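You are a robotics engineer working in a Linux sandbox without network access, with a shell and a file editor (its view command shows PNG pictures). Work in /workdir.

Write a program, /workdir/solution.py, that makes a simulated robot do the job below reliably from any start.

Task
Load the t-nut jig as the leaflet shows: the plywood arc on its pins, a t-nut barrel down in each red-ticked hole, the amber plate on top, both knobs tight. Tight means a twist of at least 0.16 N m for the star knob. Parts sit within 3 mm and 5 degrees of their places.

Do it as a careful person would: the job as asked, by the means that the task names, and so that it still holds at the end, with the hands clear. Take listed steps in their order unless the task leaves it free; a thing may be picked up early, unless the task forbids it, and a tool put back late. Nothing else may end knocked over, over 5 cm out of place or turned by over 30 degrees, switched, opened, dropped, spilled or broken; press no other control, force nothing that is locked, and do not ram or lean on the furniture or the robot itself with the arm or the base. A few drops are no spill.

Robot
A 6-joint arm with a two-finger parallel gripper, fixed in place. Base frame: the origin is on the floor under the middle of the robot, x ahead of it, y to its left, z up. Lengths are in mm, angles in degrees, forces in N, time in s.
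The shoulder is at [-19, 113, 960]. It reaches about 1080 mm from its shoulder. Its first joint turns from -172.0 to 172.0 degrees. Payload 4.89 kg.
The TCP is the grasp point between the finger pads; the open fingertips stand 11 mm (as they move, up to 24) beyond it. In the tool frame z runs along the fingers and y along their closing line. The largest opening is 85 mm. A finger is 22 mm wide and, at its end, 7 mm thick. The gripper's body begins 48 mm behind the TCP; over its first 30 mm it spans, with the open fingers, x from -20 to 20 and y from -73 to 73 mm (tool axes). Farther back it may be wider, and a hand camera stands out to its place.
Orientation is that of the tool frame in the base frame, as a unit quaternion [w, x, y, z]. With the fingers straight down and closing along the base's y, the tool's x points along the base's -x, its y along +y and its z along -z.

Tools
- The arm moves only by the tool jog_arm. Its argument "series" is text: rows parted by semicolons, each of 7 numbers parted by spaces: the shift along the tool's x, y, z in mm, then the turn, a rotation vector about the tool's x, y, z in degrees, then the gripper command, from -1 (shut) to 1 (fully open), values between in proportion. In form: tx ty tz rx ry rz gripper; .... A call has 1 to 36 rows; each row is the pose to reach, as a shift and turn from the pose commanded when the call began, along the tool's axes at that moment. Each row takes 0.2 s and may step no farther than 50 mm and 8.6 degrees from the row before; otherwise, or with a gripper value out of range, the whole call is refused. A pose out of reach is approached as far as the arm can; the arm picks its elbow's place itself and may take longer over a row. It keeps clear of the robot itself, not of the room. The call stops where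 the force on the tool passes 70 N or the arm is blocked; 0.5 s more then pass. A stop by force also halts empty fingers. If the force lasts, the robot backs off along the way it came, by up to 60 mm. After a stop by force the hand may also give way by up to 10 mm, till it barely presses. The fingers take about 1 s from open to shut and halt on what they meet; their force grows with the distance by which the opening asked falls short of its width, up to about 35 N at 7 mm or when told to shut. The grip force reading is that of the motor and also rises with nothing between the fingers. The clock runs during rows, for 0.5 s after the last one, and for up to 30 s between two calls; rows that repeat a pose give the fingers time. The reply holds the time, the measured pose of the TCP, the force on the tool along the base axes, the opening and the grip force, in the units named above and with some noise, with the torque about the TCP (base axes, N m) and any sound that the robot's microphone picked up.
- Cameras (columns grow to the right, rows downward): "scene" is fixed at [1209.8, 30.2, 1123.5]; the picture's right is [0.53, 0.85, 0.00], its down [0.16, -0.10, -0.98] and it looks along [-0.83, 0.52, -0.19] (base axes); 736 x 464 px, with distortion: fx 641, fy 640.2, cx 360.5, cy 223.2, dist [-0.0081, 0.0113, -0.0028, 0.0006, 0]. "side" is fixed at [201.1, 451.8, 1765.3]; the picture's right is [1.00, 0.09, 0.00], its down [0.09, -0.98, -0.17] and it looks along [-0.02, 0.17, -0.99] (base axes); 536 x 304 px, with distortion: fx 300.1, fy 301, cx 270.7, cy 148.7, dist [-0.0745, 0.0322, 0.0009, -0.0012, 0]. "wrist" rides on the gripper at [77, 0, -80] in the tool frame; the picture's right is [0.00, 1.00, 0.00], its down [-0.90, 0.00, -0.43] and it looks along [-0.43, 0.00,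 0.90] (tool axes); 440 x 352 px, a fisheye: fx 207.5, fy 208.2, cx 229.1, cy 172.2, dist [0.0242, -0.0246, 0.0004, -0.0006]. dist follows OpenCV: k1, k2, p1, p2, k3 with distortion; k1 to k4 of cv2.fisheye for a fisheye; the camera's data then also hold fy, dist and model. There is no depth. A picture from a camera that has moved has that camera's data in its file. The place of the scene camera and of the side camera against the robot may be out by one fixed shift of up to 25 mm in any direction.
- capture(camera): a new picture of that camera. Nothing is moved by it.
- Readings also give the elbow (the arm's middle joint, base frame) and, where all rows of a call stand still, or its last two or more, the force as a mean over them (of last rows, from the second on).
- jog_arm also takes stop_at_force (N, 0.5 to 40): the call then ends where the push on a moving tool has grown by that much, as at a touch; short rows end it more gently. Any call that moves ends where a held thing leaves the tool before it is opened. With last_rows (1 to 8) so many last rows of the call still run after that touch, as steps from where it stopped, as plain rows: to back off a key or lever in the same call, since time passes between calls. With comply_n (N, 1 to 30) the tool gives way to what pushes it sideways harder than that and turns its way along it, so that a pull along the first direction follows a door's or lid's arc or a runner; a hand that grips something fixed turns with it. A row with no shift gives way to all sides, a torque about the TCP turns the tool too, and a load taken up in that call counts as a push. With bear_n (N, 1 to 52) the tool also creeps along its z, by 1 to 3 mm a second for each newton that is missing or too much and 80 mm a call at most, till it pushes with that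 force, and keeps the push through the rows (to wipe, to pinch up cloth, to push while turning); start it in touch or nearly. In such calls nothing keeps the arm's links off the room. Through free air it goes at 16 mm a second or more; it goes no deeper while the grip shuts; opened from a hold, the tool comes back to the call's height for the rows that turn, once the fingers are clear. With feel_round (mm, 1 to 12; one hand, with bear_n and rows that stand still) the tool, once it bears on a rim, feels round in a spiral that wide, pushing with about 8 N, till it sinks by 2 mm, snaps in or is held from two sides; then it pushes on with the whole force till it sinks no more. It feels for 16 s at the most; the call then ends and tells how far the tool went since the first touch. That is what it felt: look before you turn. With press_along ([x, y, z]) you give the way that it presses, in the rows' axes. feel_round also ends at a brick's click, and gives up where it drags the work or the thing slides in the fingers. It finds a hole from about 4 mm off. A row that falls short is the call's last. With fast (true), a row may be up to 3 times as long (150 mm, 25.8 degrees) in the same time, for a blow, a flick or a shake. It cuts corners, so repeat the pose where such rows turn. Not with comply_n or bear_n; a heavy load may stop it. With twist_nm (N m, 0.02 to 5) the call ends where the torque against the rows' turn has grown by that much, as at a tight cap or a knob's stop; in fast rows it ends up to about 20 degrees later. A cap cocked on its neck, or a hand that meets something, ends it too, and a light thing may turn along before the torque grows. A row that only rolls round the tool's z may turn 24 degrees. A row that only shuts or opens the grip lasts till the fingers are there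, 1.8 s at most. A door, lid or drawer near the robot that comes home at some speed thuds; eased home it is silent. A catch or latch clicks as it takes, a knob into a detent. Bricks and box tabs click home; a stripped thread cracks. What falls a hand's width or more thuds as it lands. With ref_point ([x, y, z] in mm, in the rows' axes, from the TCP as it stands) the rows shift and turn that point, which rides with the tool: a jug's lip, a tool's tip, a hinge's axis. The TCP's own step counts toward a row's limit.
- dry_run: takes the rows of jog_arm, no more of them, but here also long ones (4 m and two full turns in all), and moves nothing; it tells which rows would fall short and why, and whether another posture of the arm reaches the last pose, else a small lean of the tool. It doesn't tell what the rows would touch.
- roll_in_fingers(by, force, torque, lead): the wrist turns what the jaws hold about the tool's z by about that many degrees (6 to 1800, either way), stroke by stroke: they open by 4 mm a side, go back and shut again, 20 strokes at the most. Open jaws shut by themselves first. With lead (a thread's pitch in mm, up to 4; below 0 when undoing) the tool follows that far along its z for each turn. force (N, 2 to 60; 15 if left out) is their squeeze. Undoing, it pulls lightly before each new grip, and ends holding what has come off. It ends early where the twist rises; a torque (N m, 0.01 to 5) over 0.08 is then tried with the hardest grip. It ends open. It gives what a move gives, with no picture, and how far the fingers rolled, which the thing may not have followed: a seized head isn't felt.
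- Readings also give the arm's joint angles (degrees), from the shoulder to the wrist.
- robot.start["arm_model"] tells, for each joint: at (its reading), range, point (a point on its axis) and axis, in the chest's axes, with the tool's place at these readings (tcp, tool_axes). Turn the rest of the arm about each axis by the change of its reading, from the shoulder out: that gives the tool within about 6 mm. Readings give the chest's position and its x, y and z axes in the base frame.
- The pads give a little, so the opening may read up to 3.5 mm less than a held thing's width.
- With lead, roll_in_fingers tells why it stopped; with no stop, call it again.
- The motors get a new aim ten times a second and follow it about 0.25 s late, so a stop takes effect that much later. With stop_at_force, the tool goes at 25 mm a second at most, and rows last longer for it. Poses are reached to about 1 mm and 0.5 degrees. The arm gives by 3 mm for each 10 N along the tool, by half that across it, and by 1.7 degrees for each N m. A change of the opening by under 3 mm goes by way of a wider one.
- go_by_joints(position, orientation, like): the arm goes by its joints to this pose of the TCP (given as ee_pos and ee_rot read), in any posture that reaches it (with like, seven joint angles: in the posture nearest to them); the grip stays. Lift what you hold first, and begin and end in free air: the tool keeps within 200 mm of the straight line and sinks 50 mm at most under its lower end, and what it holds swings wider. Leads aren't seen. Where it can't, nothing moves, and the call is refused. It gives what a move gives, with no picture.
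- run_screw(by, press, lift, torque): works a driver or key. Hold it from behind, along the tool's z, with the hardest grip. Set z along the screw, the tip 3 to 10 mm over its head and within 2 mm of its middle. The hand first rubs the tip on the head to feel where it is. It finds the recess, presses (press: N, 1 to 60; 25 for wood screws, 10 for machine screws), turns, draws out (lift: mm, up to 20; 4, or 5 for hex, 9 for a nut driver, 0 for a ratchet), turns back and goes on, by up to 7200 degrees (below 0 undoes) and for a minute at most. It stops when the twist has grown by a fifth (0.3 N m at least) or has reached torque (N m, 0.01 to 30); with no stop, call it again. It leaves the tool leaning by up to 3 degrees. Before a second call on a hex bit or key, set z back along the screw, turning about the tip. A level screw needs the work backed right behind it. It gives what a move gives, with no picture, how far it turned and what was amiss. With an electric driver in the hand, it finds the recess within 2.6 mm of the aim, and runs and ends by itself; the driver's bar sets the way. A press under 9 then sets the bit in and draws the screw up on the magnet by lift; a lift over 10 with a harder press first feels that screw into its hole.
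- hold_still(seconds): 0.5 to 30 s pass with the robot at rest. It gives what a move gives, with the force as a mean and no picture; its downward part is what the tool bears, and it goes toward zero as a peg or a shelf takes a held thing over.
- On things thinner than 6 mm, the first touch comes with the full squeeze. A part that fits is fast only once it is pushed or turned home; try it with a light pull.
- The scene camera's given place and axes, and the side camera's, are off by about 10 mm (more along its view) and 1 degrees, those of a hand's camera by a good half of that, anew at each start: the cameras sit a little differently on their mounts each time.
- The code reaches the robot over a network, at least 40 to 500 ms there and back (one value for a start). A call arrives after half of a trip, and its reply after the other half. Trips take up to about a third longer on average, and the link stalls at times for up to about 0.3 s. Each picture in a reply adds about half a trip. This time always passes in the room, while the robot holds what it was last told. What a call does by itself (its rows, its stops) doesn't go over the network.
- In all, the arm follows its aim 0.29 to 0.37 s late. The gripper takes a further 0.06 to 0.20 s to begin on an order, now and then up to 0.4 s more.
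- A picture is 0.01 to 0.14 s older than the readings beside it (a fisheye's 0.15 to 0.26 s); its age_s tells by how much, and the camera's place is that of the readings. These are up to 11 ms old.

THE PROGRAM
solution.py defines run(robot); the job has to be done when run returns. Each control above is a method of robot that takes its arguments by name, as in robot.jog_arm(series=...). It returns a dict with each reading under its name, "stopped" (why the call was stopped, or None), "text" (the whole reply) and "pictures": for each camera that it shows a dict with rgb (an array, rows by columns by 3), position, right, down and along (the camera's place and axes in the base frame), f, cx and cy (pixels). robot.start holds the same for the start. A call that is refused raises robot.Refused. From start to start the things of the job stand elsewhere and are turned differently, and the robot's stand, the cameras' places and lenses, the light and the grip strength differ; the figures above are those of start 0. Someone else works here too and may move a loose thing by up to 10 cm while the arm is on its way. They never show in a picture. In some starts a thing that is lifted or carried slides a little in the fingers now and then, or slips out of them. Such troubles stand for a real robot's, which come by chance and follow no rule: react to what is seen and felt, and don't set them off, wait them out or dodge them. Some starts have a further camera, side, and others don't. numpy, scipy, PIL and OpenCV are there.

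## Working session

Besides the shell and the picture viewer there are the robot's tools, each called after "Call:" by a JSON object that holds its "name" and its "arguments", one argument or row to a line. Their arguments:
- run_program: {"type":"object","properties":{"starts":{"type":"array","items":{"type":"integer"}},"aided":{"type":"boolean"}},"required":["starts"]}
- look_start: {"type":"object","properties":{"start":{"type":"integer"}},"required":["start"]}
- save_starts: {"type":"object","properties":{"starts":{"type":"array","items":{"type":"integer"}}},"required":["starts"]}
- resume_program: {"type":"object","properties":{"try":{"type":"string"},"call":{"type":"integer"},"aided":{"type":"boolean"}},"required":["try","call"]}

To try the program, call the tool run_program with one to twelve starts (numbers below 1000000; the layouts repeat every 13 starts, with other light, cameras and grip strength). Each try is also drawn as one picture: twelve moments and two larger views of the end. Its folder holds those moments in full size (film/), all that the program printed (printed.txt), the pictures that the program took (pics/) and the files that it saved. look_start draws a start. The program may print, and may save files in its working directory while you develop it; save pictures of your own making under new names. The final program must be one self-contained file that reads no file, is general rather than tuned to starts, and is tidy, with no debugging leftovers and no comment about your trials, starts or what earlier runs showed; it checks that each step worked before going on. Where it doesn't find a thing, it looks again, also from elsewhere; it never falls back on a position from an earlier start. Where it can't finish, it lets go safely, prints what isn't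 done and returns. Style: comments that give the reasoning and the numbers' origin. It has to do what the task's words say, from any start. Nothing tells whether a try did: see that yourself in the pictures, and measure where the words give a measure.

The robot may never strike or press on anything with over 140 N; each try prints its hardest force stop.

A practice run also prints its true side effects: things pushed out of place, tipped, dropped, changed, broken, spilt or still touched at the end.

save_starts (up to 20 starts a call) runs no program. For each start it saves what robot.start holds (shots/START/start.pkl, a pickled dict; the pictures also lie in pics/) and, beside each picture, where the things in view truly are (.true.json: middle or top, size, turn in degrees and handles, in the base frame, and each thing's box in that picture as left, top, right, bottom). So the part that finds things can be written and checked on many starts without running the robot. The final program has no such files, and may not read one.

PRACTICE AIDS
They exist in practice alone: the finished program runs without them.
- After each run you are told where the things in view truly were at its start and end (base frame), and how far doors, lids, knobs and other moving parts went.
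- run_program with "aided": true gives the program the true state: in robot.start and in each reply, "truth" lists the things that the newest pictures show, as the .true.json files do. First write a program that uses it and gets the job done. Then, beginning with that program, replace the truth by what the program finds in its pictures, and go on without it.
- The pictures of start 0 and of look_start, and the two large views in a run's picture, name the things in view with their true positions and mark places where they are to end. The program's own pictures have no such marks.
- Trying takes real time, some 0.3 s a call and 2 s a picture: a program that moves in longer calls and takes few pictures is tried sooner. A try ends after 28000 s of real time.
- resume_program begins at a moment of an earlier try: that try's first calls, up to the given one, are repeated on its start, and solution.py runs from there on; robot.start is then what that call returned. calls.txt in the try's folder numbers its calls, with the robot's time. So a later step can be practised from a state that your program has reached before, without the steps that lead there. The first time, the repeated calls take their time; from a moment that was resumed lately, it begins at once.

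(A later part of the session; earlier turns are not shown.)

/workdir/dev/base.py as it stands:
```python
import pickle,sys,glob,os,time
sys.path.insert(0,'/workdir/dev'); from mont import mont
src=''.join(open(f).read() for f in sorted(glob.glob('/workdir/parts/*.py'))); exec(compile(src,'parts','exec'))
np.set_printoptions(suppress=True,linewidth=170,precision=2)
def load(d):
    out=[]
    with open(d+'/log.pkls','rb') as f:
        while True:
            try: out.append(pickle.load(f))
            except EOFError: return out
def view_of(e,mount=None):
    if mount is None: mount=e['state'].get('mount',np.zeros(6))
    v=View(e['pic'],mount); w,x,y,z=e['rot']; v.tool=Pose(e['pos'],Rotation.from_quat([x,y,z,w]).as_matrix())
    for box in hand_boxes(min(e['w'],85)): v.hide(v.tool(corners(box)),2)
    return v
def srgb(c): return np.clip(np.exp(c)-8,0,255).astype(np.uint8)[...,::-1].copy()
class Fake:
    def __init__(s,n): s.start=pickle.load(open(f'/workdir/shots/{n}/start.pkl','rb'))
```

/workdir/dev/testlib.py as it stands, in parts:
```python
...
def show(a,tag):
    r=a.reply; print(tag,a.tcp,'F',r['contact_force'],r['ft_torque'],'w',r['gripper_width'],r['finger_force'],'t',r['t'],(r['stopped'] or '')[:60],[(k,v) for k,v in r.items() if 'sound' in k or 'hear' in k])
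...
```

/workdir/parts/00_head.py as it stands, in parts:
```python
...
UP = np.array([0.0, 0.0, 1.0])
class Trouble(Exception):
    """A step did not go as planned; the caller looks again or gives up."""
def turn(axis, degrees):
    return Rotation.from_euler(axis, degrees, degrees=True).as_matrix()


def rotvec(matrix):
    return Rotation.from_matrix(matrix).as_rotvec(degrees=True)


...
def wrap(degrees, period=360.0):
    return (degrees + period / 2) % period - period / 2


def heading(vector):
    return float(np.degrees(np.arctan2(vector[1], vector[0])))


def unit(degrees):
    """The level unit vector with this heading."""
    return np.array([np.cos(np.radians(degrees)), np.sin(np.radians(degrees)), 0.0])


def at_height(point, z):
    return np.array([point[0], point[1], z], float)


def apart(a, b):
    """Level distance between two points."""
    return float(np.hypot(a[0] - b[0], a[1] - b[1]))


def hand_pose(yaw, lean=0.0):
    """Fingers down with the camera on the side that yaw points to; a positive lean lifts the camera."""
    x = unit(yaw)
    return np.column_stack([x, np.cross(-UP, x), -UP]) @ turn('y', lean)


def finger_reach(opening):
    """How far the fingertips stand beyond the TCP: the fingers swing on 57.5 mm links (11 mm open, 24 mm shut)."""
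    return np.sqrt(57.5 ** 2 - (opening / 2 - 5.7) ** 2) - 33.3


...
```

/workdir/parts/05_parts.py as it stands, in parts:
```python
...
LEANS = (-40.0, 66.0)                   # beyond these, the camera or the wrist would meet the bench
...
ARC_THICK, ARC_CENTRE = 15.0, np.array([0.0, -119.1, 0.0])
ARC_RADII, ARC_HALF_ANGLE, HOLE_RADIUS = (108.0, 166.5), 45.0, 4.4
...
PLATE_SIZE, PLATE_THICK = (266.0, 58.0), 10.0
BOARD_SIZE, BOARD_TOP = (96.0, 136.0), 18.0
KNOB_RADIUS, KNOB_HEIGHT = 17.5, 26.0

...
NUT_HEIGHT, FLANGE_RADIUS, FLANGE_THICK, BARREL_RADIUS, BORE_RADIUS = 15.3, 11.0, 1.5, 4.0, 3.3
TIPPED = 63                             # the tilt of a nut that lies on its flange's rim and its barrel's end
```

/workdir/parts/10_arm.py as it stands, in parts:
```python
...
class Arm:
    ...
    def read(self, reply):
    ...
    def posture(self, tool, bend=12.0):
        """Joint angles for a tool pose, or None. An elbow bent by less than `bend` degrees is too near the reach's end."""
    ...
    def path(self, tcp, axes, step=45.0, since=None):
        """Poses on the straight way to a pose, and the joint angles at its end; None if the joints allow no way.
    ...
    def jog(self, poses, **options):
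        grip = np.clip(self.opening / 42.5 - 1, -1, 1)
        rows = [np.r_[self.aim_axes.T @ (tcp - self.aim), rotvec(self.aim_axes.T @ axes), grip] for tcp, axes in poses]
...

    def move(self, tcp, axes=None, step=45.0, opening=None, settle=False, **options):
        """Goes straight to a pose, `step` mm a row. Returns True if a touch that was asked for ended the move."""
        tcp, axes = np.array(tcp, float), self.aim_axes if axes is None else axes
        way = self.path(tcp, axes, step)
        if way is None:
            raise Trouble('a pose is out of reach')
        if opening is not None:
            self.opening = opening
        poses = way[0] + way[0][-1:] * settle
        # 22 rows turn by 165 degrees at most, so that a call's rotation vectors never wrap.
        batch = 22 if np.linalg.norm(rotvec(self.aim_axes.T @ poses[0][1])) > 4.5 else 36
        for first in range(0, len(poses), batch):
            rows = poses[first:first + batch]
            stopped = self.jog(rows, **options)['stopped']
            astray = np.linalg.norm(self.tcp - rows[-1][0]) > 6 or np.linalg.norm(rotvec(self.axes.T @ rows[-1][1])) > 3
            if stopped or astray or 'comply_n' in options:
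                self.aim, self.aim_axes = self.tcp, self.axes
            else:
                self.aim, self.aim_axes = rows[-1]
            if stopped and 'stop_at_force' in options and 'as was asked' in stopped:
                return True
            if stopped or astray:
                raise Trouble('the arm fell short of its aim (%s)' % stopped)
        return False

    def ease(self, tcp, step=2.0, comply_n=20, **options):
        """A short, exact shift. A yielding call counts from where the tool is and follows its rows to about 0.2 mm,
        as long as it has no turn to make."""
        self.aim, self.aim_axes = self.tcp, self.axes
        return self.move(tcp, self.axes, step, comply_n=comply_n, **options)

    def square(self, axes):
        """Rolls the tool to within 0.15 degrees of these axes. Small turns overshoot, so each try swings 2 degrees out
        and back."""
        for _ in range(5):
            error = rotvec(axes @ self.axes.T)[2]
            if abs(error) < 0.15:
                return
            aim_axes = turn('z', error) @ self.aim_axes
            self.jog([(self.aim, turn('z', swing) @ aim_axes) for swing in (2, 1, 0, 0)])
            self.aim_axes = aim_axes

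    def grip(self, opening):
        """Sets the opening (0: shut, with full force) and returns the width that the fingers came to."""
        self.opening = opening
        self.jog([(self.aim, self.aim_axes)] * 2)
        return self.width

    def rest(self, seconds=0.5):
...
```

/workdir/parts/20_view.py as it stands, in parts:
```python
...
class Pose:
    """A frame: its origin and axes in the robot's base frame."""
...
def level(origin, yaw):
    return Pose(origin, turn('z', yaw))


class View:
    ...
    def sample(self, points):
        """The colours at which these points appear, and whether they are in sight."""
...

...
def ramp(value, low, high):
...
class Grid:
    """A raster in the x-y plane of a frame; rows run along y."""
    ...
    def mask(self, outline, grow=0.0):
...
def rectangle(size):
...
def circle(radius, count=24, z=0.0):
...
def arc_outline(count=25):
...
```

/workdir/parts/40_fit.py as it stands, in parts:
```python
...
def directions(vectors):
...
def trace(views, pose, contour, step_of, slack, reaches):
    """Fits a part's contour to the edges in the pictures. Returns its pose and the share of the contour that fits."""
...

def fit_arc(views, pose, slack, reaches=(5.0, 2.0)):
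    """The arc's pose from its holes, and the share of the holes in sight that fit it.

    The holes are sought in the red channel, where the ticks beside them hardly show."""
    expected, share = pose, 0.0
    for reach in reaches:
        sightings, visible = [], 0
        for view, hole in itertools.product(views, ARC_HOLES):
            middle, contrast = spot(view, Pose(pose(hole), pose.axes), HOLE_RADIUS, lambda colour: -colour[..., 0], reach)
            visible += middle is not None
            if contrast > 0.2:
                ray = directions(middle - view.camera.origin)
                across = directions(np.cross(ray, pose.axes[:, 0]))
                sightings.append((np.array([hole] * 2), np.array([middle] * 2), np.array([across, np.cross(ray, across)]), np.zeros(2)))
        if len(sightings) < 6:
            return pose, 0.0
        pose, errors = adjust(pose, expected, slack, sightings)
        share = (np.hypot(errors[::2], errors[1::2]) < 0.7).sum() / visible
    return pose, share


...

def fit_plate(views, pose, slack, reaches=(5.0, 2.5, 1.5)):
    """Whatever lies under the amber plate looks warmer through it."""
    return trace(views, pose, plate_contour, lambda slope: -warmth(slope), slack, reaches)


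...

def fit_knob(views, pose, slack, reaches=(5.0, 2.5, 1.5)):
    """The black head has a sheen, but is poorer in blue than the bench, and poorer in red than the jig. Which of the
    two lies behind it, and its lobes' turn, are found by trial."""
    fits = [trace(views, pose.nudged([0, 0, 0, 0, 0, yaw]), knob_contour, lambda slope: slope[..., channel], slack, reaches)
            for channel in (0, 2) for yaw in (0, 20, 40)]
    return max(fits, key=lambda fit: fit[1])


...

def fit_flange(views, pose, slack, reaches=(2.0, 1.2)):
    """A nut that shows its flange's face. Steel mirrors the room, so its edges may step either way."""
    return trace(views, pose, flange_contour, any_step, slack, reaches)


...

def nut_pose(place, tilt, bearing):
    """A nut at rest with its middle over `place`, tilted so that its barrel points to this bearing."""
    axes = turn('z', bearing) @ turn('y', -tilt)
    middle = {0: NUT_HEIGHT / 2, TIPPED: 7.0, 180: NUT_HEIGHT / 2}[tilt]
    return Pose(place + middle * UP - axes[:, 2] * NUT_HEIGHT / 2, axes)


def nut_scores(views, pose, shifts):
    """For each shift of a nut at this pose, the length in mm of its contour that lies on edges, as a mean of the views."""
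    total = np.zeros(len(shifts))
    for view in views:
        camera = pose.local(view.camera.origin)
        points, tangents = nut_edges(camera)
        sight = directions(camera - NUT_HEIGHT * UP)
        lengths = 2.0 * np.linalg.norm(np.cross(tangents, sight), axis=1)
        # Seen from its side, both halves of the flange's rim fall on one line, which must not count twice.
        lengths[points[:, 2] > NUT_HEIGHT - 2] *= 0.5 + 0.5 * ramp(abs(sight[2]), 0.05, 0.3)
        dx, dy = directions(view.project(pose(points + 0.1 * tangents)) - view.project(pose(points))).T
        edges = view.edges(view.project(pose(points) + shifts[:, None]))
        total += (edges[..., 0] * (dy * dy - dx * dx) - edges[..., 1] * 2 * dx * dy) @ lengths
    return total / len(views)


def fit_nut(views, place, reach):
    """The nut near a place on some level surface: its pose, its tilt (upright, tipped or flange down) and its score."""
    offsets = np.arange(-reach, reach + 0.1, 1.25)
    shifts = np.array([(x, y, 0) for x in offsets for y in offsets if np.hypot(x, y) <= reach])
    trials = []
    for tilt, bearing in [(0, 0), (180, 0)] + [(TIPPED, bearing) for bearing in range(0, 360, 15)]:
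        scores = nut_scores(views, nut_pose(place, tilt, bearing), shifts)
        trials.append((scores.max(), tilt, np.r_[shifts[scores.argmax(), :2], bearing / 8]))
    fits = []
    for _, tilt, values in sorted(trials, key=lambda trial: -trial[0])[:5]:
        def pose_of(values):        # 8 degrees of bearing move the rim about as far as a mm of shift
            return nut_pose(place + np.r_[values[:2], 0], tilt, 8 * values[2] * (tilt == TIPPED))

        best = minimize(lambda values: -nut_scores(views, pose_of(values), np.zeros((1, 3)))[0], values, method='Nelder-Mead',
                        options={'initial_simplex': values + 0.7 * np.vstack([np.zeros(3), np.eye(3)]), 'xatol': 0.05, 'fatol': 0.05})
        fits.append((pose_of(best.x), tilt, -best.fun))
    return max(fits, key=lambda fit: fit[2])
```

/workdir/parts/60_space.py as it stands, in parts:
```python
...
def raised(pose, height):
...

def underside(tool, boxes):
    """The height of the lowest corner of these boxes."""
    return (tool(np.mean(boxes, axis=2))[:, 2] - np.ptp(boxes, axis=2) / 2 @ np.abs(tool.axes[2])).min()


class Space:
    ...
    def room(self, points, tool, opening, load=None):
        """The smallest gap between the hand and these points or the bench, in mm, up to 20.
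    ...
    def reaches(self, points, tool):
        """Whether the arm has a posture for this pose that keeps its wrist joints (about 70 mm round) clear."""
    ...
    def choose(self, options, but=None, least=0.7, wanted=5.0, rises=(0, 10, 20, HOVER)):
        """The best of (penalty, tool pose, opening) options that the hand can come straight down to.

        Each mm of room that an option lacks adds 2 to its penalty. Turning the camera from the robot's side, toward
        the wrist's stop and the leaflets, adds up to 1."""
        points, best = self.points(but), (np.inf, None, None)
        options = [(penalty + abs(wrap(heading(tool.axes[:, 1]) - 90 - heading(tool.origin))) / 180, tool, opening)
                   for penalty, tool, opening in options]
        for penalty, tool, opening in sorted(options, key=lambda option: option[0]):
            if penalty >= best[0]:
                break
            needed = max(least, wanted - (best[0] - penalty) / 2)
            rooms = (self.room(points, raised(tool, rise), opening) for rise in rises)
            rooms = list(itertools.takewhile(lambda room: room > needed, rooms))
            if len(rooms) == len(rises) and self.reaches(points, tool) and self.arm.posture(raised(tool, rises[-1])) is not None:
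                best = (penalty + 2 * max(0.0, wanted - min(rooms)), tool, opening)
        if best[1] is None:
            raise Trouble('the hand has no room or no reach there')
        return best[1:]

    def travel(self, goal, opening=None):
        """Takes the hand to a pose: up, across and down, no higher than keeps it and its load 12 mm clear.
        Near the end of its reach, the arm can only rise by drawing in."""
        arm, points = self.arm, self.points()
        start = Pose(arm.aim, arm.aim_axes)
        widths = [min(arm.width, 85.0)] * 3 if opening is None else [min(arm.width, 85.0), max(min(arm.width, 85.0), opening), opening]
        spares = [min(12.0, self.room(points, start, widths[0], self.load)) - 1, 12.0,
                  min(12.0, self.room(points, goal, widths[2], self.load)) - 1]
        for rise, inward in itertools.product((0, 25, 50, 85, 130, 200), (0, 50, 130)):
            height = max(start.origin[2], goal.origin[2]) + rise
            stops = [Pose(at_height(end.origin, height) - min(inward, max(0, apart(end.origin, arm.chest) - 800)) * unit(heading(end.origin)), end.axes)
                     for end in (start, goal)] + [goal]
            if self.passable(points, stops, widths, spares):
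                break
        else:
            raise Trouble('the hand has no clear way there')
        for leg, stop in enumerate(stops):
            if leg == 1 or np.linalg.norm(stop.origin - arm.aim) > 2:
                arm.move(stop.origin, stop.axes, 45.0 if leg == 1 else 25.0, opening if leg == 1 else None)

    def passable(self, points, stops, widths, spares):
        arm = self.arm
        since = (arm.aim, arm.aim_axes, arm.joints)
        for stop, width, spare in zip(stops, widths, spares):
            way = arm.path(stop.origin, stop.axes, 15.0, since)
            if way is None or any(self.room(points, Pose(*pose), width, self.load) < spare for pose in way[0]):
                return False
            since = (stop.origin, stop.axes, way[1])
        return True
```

```bash
cd /workdir; cp -r parts /tmp/parts_v1; python3 - <<'E'
p='/workdir/parts/40_fit.py'; s=open(p).read()

s=s.replace('''def fit_arc(views, pose, slack, reaches=(5.0, 2.0)):
    """The arc's pose from its holes, and the share of the holes in sight that fit it.

    The holes are sought in the red channel, where the ticks beside them hardly show."""
    expected, share = pose, 0.0
    for reach in reaches:
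''','''def arc_contour(view, pose):
    points = arc_outline(40)
    ends = [np.linspace(points[k - 1], points[k], 12)[1:-1] for k in (0, 40)]
    points = np.vstack([ends[0], points[:40], ends[1], points[40:]])
    return points + ARC_THICK * UP, directions(np.cross(UP, np.roll(points, -1, axis=0) - np.roll(points, 1, axis=0))) * -1


def fit_arc(views, pose, slack, reaches):
    """The arc's pose from its holes, and the share of the holes in sight that fit it.

    From farther off than half their spacing, holes get mixed up; there the light top's outline leads the way.
    The holes are sought in the red channel, where the ticks beside them hardly show."""
    expected, share = pose, 0.0
    if reaches[0] > 6:
        pose = trace(views, pose, arc_contour, lambda slope: -slope.mean(axis=-1), slack, reaches)[0]
    for reach in (4.0, 2.0):
''')
s=s.replace("def fit_plate(views, pose, slack, reaches=(5.0, 2.5, 1.5)):","def fit_plate(views, pose, slack, reaches):")
s=s.replace("def fit_knob(views, pose, slack, reaches=(5.0, 2.5, 1.5)):","def fit_knob(views, pose, slack, reaches):")
s=s.replace("def fit_flange(views, pose, slack, reaches=(2.0, 1.2)):","def fit_flange(views, pose, slack, reaches):")
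a=s.index("def nut_pose("); b=s.index("def nut_scores(")
s=s[:a]+s[b:]
a=s.index("def fit_nut(")
s=s[:a]+'''def knob_scores(views, pose, shifts):
    """For each shift of a knob at this pose, the percentage of its skin that looks black, as a mean of the views.
    Black is half as bright, in the brightest channel, as what lies round about; no shadow is that deep."""
    skin = pose(np.vstack([circle(15, 24, 13.5), circle(15, 24, KNOB_HEIGHT - 1), circle(HUB_RADIUS - 0.5, 12, 0.5), circle(HUB_RADIUS, 12, 6)]))
    total = np.zeros(len(shifts))
    for view in views:
        around, seen = view.sample(skin.mean(axis=0) + circle(45, 48))
        light = np.median(around.max(axis=-1)[seen]) if seen.any() else 0.0
        colour, seen = view.sample(skin + shifts[:, None])
        total += (ramp(light - colour.max(axis=-1), 0.15, 0.55) * seen).sum(axis=1) / np.maximum(seen.sum(axis=1), 1)
    return 100 * total / len(views)


def resting(shape, place, tilt, bearing):
    """A round part with its middle over `place` and its lowest point level with it, its stem tilted to this bearing."""
    axes = turn('z', bearing) @ turn('y', -tilt)
    return Pose(place - at_height(axes[:, 2] * shape[:, 2].max() / 2, (shape @ axes[2]).min()), axes)


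def fit_resting(views, shape, tilts, scores, place, uneven):
    """The pose of a round part within 10 mm of a place, and its score.

    On level ground it rests at one of its tilts. On uneven ground, it may lie higher, in a hole, or lean on something."""
    offsets, lifts = (np.arange(-9, 9.1, 1.5), np.arange(-7.5, 10.1, 2.5)) if uneven else (np.arange(-10, 10.1, 1.25), [0.0])
    shifts = np.array([(x, y, z) for x in offsets for y in offsets for z in lifts if np.hypot(x, y) <= 10])
    trials = []
    for tilt in tilts:
        for bearing in range(0, 360, 15) if tilt % 180 else [0]:
            found = scores(views, resting(shape, place, tilt, bearing), shifts)
            x, y, z = shifts[found.argmax()]
            trials.append((found.max(), np.array([x, y, bearing / 8, z, tilt / 8])))    # 8 degrees weigh like a mm
    fits = []
    for _, start in sorted(trials, key=lambda trial: -trial[0])[:5]:
        def pose_of(free):
            x, y, bearing, z, tilt = np.r_[free, start[len(free):]]
            return resting(shape, place + [x, y, z], 8 * tilt, 8 * bearing)

        count = 5 if uneven else 3
        simplex = start[:count] + 0.7 * np.vstack([np.zeros(count), np.eye(count)])
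        best = minimize(lambda free: -scores(views, pose_of(free), np.zeros((1, 3)))[0], start[:count], method='Nelder-Mead',
                        options={'initial_simplex': simplex, 'xatol': 0.05, 'fatol': 0.05, 'maxfev': 200})
        fits.append((pose_of(best.x), -best.fun))
    return max(fits, key=lambda fit: fit[1])
'''
open(p,'w').write(s)

p='/workdir/parts/05_parts.py'; s=open(p).read()
s=s.replace("KNOB_RADIUS, KNOB_HEIGHT = 17.5, 26.0","KNOB_RADIUS, KNOB_HEIGHT, HUB_RADIUS = 17.5, 26.0, 8.0     # the head is the upper half")
s=s.replace("""TIPPED = 63                             # the tilt of a nut that lies on its flange's rim and its barrel's end
""","""
# How far a fit may move a part (mm and degrees, along its own axes): one that lies flat, and one that may be anywhere.
FLAT, FREE = (20, 20, 0.2, 0.1, 0.1, 20), (20, 20, 20, 20, 20, 20)
""")
open(p,'w').write(s)

p='/workdir/parts/10_arm.py'; s=open(p).read()
a=s.index("    def move("); b=s.index("    def ease(")
s=s[:a]+'''    def move(self, tcp, axes=None, step=45.0, opening=None, **options):
        """Goes straight to a pose, `step` mm a row. Returns True if a touch that was asked for ended the move."""
        way = self.path(np.array(tcp, float), self.aim_axes if axes is None else axes, step)
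        if way is None:
            raise Trouble('a pose is out of reach')
        if opening is not None:
            self.opening = opening
        poses = way[0]
        # 22 rows turn by 165 degrees at most, so that a call's rotation vectors never wrap.
        batch = 22 if np.linalg.norm(rotvec(self.aim_axes.T @ poses[0][1])) > 4.5 else 36
        for first in range(0, len(poses), batch):
            rows = poses[first:first + batch]
            stopped = self.jog(rows, **options)['stopped']
            self.aim, self.aim_axes = rows[-1]
            if not stopped and self.astray():
                self.rest()     # the arm may only be late
            failed = stopped or self.astray()
            if failed or 'comply_n' in options:
                self.aim, self.aim_axes = self.tcp, self.axes
            if stopped and 'as was asked' in stopped:
                return True
            if failed:
                raise Trouble(stopped.split(': ', 1)[-1].split(';')[0] if stopped else 'the arm fell short of its aim')
        return False

    def astray(self):
        return np.linalg.norm(self.tcp - self.aim) > 8 or np.linalg.norm(rotvec(self.axes.T @ self.aim_axes)) > 3

'''+s[b:]
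a=s.index("    def square("); b=s.index("    def grip(")
s=s[:a]+s[b:]
open(p,'w').write(s)

p='/workdir/parts/60_space.py'; s=open(p).read()
s=s.replace('''def underside(''','''def backed(tool, distance):
    """A tool pose drawn back from a grasp: upward, but in the plane of the pads."""
    return Pose(tool.origin + distance * directions(UP - tool.axes[:, 1] * tool.axes[2, 1]), tool.axes)


def underside(''')
s=s.replace("self.room(points, raised(tool, rise), opening) for rise","self.room(points, backed(tool, rise), opening) for rise")
s=s.replace("self.arm.posture(raised(tool, rises[-1]))","self.arm.posture(backed(tool, rises[-1]))")
a=s.index("    def travel("); b=s.index("    def passable(")
s=s[:a]+'''    def travel(self, goal, opening=None):
        """Takes the hand to a pose: up, across and down, no higher than keeps it and its load 9 mm clear.
        Near the end of its reach, the arm can only rise by drawing in."""
        arm, points, width = self.arm, self.points(), min(self.arm.width, 85.0)
        ends = (Pose(arm.aim, arm.aim_axes), goal)
        widths = [width, max(width, opening or width), opening or width]
        spares = [min(9.0, self.room(points, end, widths[k], self.load) - 1) for end, k in zip(ends, (0, 2))]
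        rises = sorted(itertools.product((0, 15, 35, 60, 100, 170), repeat=2), key=sum)
        for heights, inward in itertools.product(rises, (0, 50, 130)):
            pulls = [np.clip(apart(end.origin, arm.chest) - 850, 0, inward * (height > 0)) for end, height in zip(ends, heights)]
            stops = [Pose(end.origin + height * UP - pull * unit(heading(end.origin)), end.axes) for end, height, pull in zip(ends, heights, pulls)]
            if (any(pulls) or not inward) and self.passable(points, stops + [goal], widths, [spares[0], 9.0, spares[1]]):
                break
        else:
            raise Trouble('the hand has no clear way there')
        if heights[0]:
            arm.move(stops[0].origin, stops[0].axes, 25.0)
        arm.move(stops[1].origin, stops[1].axes, 40.0, opening)
        if heights[1]:
            arm.move(goal.origin, goal.axes, 25.0)

'''+s[b:]
open(p,'w').write(s)
E
cat > parts/55_things.py <<'E'


# ------------------------------------------------------------------------------------------------ the parts

def slab_points(outline, top):
    """Points on a slab: 5 mm apart on its top and 2.5 mm along its rims."""
    low, high = outline.min(axis=0), outline.max(axis=0)
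    grid = Grid(Pose([0, 0, 0]), (low[0], high[0]), (low[1], high[1]), 5.0)
    inside = grid.points(top)[ndimage.binary_erosion(grid.mask(outline))]
    sides = zip(outline, np.roll(outline, 1, axis=0))
    rim = np.vstack([np.linspace(a, b, int(apart(a, b) / 2.5) + 1, endpoint=False) for a, b in sides])
    return np.vstack([inside, rim, rim + top * UP])


def rings(*sizes):
    return np.vstack([circle(radius, int(2.5 * radius), z) for radius, z in sizes])


def upright_lean(axis):
    """The hand's lean at which a held part stands upright; `axis` is the part's z in the tool frame."""
    return float(np.degrees(np.arctan2(axis[0], -axis[2])))


class Part:
    """A part of the kit, and the pose at which it was last seen. Each kind has
    number  how many the kit holds;
    shape   points on it;
    sights  the points to aim the camera at, one for each picture;
    width   what the fingers read on it;
    entry   how far above its seat it first meets the pins, the hole or the studs;
    turns   the turns about its z that leave it the same;
    noise   by how many mm a fit from one side may be out;
    shares  the least share of its contour that fits where it really is."""

    def __init__(self, pose):
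        self.pose, self.seated, self.sure = pose, False, False

    @property
    def points(self):
        return self.pose(self.shape)

    @property
    def middle(self):
        return self.pose((self.shape.min(axis=0) + self.shape.max(axis=0)) / 2)

    @property
    def tilt(self):
        return float(np.degrees(np.arccos(np.clip(self.pose.axes[2, 2], -1, 1))))

    def pinch(self, point, axes, depth, aside=0.0):
        """The tool pose that has this point of the part between the pads, `depth` mm from the fingertips."""
        return Pose(self.pose(point) - axes @ [aside, 0, finger_reach(self.width) - depth], axes)

    def difference(self, a, b):
        return float(np.linalg.norm(a(self.sights) - b(self.sights), axis=1).max())

    def strayed(self, views, pose, slack):
        """The pose that the pictures show near this one, and by how many mm it differs; (None, inf) if they show none."""
        found, share = self.fit(views, pose, slack, (4.0, 2.0, 1.3))
        return (found, self.difference(found, pose)) if share > self.least_share else (None, np.inf)


class Slab(Part):
    @property
    def top(self):
        return self.pose(self.outline + self.shape[:, 2].max() * UP)

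    def locate(self, views, uneven):
        """Measures the part near its pose on the bench. Returns whether it is there. It may lie aslant on something."""
        floor = self.pose.origin[2]
        self.pose, share = self.fit(views, self.pose, FREE, (16.0, 10.0, 6.0, 3.0, 1.5))
        if self.tilt < 2.5 and self.pose.origin[2] < floor + 2.5:
            self.pose, share = self.fit(views, level(at_height(self.pose.origin, floor), self.pose.yaw), FLAT, (3.0, 1.5))
        self.sure = True
        return share > self.least_share

    def grasps(self):
        """Across the part, as (penalty, tool pose, opening); the fingertips end 2 to 3 mm over its underside."""
        for (penalty, point, yaw), margin, shallow in itertools.product(self.holds(), (13, 7), (0, 3)):
            tool = self.pinch(point, self.pose.axes @ hand_pose(yaw), self.depth - shallow)
            yield penalty + (13 - margin) / 3 + 2 * shallow, tool, self.width + margin


class Arc(Slab):
    name, number, width, depth, entry, turns, noise, least_share = 'plywood arc', 1, 62.0, 5.0, 12.0, [0], 0.6, 0.6
    outline = arc_outline()
    shape, sights = slab_points(outline, ARC_THICK), [(x, 5, ARC_THICK) for x in (-50, 50, 50, -50)]
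    fit = staticmethod(fit_arc)

    @staticmethod
    def holds():
        for angle, flip in itertools.product(range(-30, 31, 5), (0, 180)):
            yield abs(angle) / 8, ARC_CENTRE + np.mean(ARC_RADII) * unit(90 - angle) + ARC_THICK / 2 * UP, flip - angle


class Plate(Slab):
    name, number, width, depth, entry, turns, noise, least_share = 'amber plate', 1, 58.0, 3.0, 18.5, [0, 180], 2.5, 0.4
    outline = rectangle(PLATE_SIZE)
    shape, sights = slab_points(outline, PLATE_THICK), [(x, 0, PLATE_THICK) for x in (-90, 90, 90, -90)]
    fit = staticmethod(fit_plate)

    @staticmethod
    def holds():
        """Best is 30 mm toward the camera's side: from there the camera sees the plate's end."""
        for along, flip in itertools.product(range(-60, 81, 10), (0, 180)):
            yield abs(along - 30) / 20, along * unit(flip) + PLATE_THICK / 2 * UP, flip


class Round(Part):
    """A head on a stem. Besides upright, it can rest at other `tilts`. Pictures of it score at least `least_score`,
    and two that score `sure_score` leave no doubt that it is upright."""

    turns = range(0, 360, 15)

    @property
    def width(self):
        return self.stem_width if self.tilt > 160 else self.head_width

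    def locate(self, views, uneven):
        """Measures the part near its pose on some surface. Returns whether it is there."""
        place = at_height(self.middle, self.points[:, 2].min())
        pose, self.score = fit_resting(views, self.shape, self.tilts, self.scores, place, uneven)
        self.pose = pose
        if self.tilt < 8:
            self.pose = self.fit(views, level(pose.origin, 0), (2, 2, 3 if uneven else 0.2, 0.1, 0.1, 20), (2.0, 1.2))[0]
        self.sure = self.tilt < 8 and self.score > self.sure_score and not uneven
        return self.score > self.least_score

    def strayed(self, views, pose, slack):
        if pose.axes[2, 2] > 0.95:
            return super().strayed(views, pose, slack)
        shifts = np.vstack([circle(radius, 12) for radius in (0.5, 1.0, 2.0, 3.0)])
        scores = self.scores(views, pose, shifts) * (1 - np.linalg.norm(shifts, axis=1) / 40)
        shift = shifts[scores.argmax()]
        return (Pose(pose.origin + shift, pose.axes), np.linalg.norm(shift)) if scores.max() > 0.7 * self.least_score else (None, np.inf)

    def grasps(self):
        """Across the head, as (penalty, tool pose, opening). A part that stands on its head is taken by its stem's end
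        with the pads' lower corner, which then clears a nut's prongs.

        A leaning hand reaches farther, and a change of lean rights a part; either way it must be set down and taken
        again. The grasp starts from a lean that leaves room for the change."""
        axis = self.pose.axes[:, 2]
        yaws = heading(axis) + np.array([0, 180]) if 8 < self.tilt < 160 else range(0, 360, 15)
        for yaw, lean in itertools.product(yaws, range(-40, 41, 10)):
            axes = hand_pose(yaw, lean)
            needed = upright_lean(axes.T @ axis)
            penalty = 7 * (abs(needed) > 8) + (abs(needed) + abs(lean)) / 20 + abs(needed - np.clip(needed, *LEANS)) / 3
            if self.tilt > 160:
                holds = [(0, self.pinch((0, 0, 2.5), axes, 2.0, -7.0 * np.sign(lean)))] * (abs(lean) <= 30)
            else:
                holds = [(abs(aside) / 2, self.pinch(self.head, axes, self.depth, aside)) for aside in (0, -4, 4)]
            for (more, tool), margin in itertools.product(holds, (12, 7, 4)):
                yield penalty + more + (12 - margin) / 3, tool, self.width + margin


class Knob(Round):
    name, number, entry, noise, least_share = 'star knob', 2, 0.0, 1.5, 0.4
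    head, head_width, stem_width, depth = (0, 0, KNOB_HEIGHT - 6.5), 2 * KNOB_RADIUS, 2 * HUB_RADIUS, 6.0
    shape = rings((KNOB_RADIUS, KNOB_HEIGHT), (11, KNOB_HEIGHT), (5, KNOB_HEIGHT), (KNOB_RADIUS, KNOB_HEIGHT / 2), (HUB_RADIUS, 0))
    sights, tilts, least_score, sure_score = [(0, 0, KNOB_HEIGHT - 6.5)] * 2, (0, 54, 90, 180), 75, 90
    fit, scores = staticmethod(fit_knob), staticmethod(knob_scores)


class Nut(Round):
    name, number, entry, noise, least_share = 't-nut', 6, 6.7, 1.5, 0.3
    head, head_width, stem_width, depth = (0, 0, NUT_HEIGHT - FLANGE_THICK / 2), 2 * FLANGE_RADIUS, 2 * BARREL_RADIUS, 4.5
    shape = rings((FLANGE_RADIUS, NUT_HEIGHT), (FLANGE_RADIUS, NUT_HEIGHT - FLANGE_THICK), (5, NUT_HEIGHT), (BARREL_RADIUS, 0))
    sights, tilts, least_score, sure_score = [(0, 0, NUT_HEIGHT - 4)] * 2, (0, 63, 180), 14, 35
    fit, scores = staticmethod(fit_flange), staticmethod(nut_scores)
E
cat > dev/g3.py <<'E'
exec(open('/workdir/dev/base.py').read())
rng=np.random.default_rng(0)
for d in sys.argv[1:]:
    L=load(d); jig=level(*L[-1]['state']['jig']); z=jig.origin[2]
    T=list({tuple(t['centre']):t for e in [e for e in L if e['tag']=='survey'][:8] for t in e['truth']}.values()); out=[]
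    for t in T:
        tag=t['name']+' %d %d'%tuple(t['centre'][:2]); W=[view_of(e) for e in L if e['tag']==tag]
        if not W: continue
        c=at_height(t['centre'],z); t0=time.time()
        if 'knob' in tag:
            p=Knob(level(c+[3,-2,0],0)); ok=p.locate(W,False); alt=[fit_resting(W,p.shape,[k],p.scores,c,False)[1] for k in (54,90,180)]
            out.append('K t%.0f s%.0f alt %s e%.1f'%(p.tilt,p.score,np.round(alt),apart(p.middle,c)))
        if 'arc' in tag or 'amber' in tag:
            if 'arc' in tag: P=[q for q in pickle.load(open(d+'/others.pkl','rb'))[1] if q[0]=='Arc'][0]; k=Arc
            else: P=[q for q in pickle.load(open(d+'/others.pkl','rb'))[1] if q[0]=='Plate'][0]; k=Plate
            true=Pose(P[1],P[2]); p=k(level(at_height(true.origin,z)+[9,-9,0],true.yaw+3)); ok=p.locate(W,False); out.append('%s %s d%.1f %.1fs'%(k.__name__[0],ok,p.difference(p.pose,true),time.time()-t0))
    print(d[-7:],' | '.join(out))
E
(python3 dev/g3.py runs/011_start0 runs/012_start1[4-9] > v/a.txt 2>&1 &  python3 dev/g3.py runs/012_start2[0-5] > v/b.txt 2>&1; wait); cat v/a.txt v/b.txt
```

```text
_start0 A True d0.0 1.1s | P True d0.0 0.2s | K t54 s97 alt [97. 96. 94.] e3.4
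start14 A True d0.0 1.3s | P True d0.0 0.2s | K t54 s100 alt [100.  99.  99.] e4.7 | K t90 s100 alt [100. 100.  99.] e4.7
start15 A True d0.0 0.9s | P True d0.0 0.2s | K t180 s100 alt [100. 100. 100.] e5.8 | K t180 s100 alt [100. 100. 100.] e4.5
start16 A True d0.0 0.9s | P True d0.1 0.1s | K t54 s100 alt [100.  99. 100.] e1.3 | K t54 s100 alt [100. 100.  99.] e1.6
start17 A True d0.0 1.1s | P True d0.8 0.1s | K t90 s99 alt [98. 99. 99.] e1.3 | K t54 s99 alt [99. 99. 99.] e2.2
start18 A True d0.0 1.1s | P True d0.0 0.2s | K t90 s100 alt [ 99. 100.  99.] e2.1 | K t54 s95 alt [95. 94. 91.] e4.1
start19 A True d0.0 1.1s | P True d0.1 0.1s | K t54 s100 alt [100.  99. 100.] e4.2 | K t180 s98 alt [97. 96. 98.] e3.6
start20 A True d0.0 1.0s | P True d0.0 0.2s | K t180 s100 alt [100.  99. 100.] e2.8 | K t90 s99 alt [98. 99. 97.] e4.1
start21 A True d0.0 1.0s | P True d0.0 0.2s | K t54 s98 alt [98. 97. 97.] e1.2 | K t54 s96 alt [96. 95. 95.] e4.7
start22 A True d0.0 1.3s | P True d0.0 0.2s | K t54 s99 alt [99. 99. 97.] e4.7 | K t90 s100 alt [ 99. 100.  99.] e3.7
start23 A True d0.0 1.0s | P True d0.0 0.3s | K t54 s100 alt [100.  99. 100.] e2.1 | K t90 s98 alt [98. 99. 98.] e3.2
start24 A True d0.0 1.1s | P True d0.1 0.2s | K t0 s100 alt [100. 100.  99.] e0.2 | K t180 s100 alt [100. 100. 100.] e4.2
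start25 A True d0.0 1.3s | P True d0.0 0.2s | K t180 s100 alt [100. 100. 100.] e4.6 | K t54 s96 alt [97. 96. 94.] e3.7
```

```bash
cd /workdir; ls; ls parts dev; wc -l parts/*; cat parts/00_head.py parts/05_parts.py
```

```text
__pycache__
dev
parts
pics
runs
shots
solution.py
start0
v
dev:
base.py
build.sh
c0.pkl
f1.py
f2.py
g.py
g1.py
g2.py
g3.py
lay.py
logger.py
mont.py
motion0.py
motion1.py
p1.py
r.py
s1.py
s2.py
s3.py
s4.py
s5.py
show.py
t1.py
t2.py
t3.py
testlib.py
trace.py
vis0.py

parts:
00_head.py
05_parts.py
10_arm.py
20_view.py
30_jig.py
40_fit.py
50_survey.py
55_things.py
60_space.py
70_job.py
   69 parts/00_head.py
   38 parts/05_parts.py
  147 parts/10_arm.py
  209 parts/20_view.py
  129 parts/30_jig.py
  235 parts/40_fit.py
  113 parts/50_survey.py
  170 parts/55_things.py
  104 parts/60_space.py
  259 parts/70_job.py
 1473 total
import itertools

import cv2
import numpy as np
from scipy import ndimage
from scipy.optimize import least_squares, minimize
from scipy.spatial.transform import Rotation

UP = np.array([0.0, 0.0, 1.0])


class Trouble(Exception):
    """A step did not go as planned; the caller looks again or gives up."""


def turn(axis, degrees):
    return Rotation.from_euler(axis, degrees, degrees=True).as_matrix()


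def rotvec(matrix):
    return Rotation.from_matrix(matrix).as_rotvec(degrees=True)


def from_rotvec(vector):
    return Rotation.from_rotvec(vector, degrees=True).as_matrix()


def wrap(degrees, period=360.0):
    return (degrees + period / 2) % period - period / 2


def heading(vector):
    return float(np.degrees(np.arctan2(vector[1], vector[0])))


def unit(degrees):
    """The level unit vector with this heading."""
    return np.array([np.cos(np.radians(degrees)), np.sin(np.radians(degrees)), 0.0])


def at_height(point, z):
    return np.array([point[0], point[1], z], float)


def apart(a, b):
    """Level distance between two points."""
    return float(np.hypot(a[0] - b[0], a[1] - b[1]))


def hand_pose(yaw, lean=0.0):
    """Fingers down with the camera on the side that yaw points to; a positive lean lifts the camera."""
    x = unit(yaw)
    return np.column_stack([x, np.cross(-UP, x), -UP]) @ turn('y', lean)


def finger_reach(opening):
    """How far the fingertips stand beyond the TCP: the fingers swing on 57.5 mm links (11 mm open, 24 mm shut)."""
    return np.sqrt(57.5 ** 2 - (opening / 2 - 5.7) ** 2) - 33.3


def hand_boxes(opening):
    """The gripper as boxes in the tool frame (x, y and z ranges), sized on its outline in the hand camera's picture."""
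    tip, half = finger_reach(opening), opening / 2
    finger = [((-11, 11), (half, half + 7.5), (tip - 38, tip)),             # pad
              ((-11, 11), (half, half + 16), (tip - 45, tip - 17)),         # its back
              ((-14, 14), (half - 1, half + 32), (tip - 60, tip - 42)),     # links
              ((-20, 20), (half - 1, max(half + 32, 64)), (-100, tip - 58))]
    mirrored = [(x, (-y[1], -y[0]), z) for x, y, z in finger]
    return finger + mirrored + [((-32, 32), (-42, 42), (-130, -62))]


# ------------------------------------------------------------------------------------------------ the kit
# Sizes in mm, triangulated from hand-camera pictures of the parts. The jig's frame has its origin on the bench under
# the middle of the base, x along the base and y toward the studs' side.

BENCH_GUESS = 740.0                     # only aims the first look; the height is then measured
HIGH = BENCH_GUESS + 340                # the leaflets, 265 tall, are the tallest things on the bench
CAMERA = np.array([77.0, 0.0, -80.0])   # the hand camera in the tool frame, as far as aiming it needs
HAND_REAR = [((60, 96), (-20, 20), (-112, -64)),       # the camera,
             ((30, 80), (-14, 14), (-135, -95)),       # its stalk
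             ((-47, 47), (-47, 47), (-290, -130))]     # and the wrist, as boxes in the tool frame
WRIST_BEHIND = 242.0                    # from the TCP to where the last two joints' axes cross
LEANS = (-40.0, 66.0)                   # beyond these, the camera or the wrist would meet the bench
HOVER = 30.0                            # this far above a grasp, the fingertips clear any loose part
BASE_SIZE, BASE_TOP = (276.0, 116.0), 18.0
SCREW_RADIUS = 4.75
SCREWS = np.array([[x, y, BASE_TOP] for x in (-128.0, 128.0) for y in (-48.0, 48.0)])
PINS = np.array([[x, -16.85, BASE_TOP + 12.5] for x in (-76.95, 76.95)])        # their domed tops
STUDS = np.array([[x, 12.0, BASE_TOP + 42.0] for x in (-116.0, 116.0)])         # their tops

# The arc's frame lies in its underside, where the jig's origin falls once it sits on its pins.
ARC_THICK, ARC_CENTRE = 15.0, np.array([0.0, -119.1, 0.0])
ARC_RADII, ARC_HALF_ANGLE, HOLE_RADIUS = (108.0, 166.5), 45.0, 4.4
HOLE_ANGLES = np.repeat([-22.5, 0.0, 22.5], 4)
HOLE_RADII = np.tile(119.1 + 12.67 * np.arange(4), 3)
NUT_HOLES = np.array([ARC_CENTRE + r * unit(90 - a) + ARC_THICK * UP for a, r in zip(HOLE_ANGLES, HOLE_RADII)])
ARC_HOLES = np.vstack([NUT_HOLES, [at_height(pin, ARC_THICK) for pin in PINS]])

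PLATE_SIZE, PLATE_THICK = (266.0, 58.0), 10.0
BOARD_SIZE, BOARD_TOP = (96.0, 136.0), 18.0
KNOB_RADIUS, KNOB_HEIGHT, HUB_RADIUS = 17.5, 26.0, 8.0     # the head is the upper half

# A nut's frame lies in the end of its barrel, with z toward the flange.
NUT_HEIGHT, FLANGE_RADIUS, FLANGE_THICK, BARREL_RADIUS, BORE_RADIUS = 15.3, 11.0, 1.5, 4.0, 3.3

# How far a fit may move a part (mm and degrees, along its own axes): one that lies flat, and one that may be anywhere.
FLAT, FREE = (20, 20, 0.2, 0.1, 0.1, 20), (20, 20, 20, 20, 20, 20)
```

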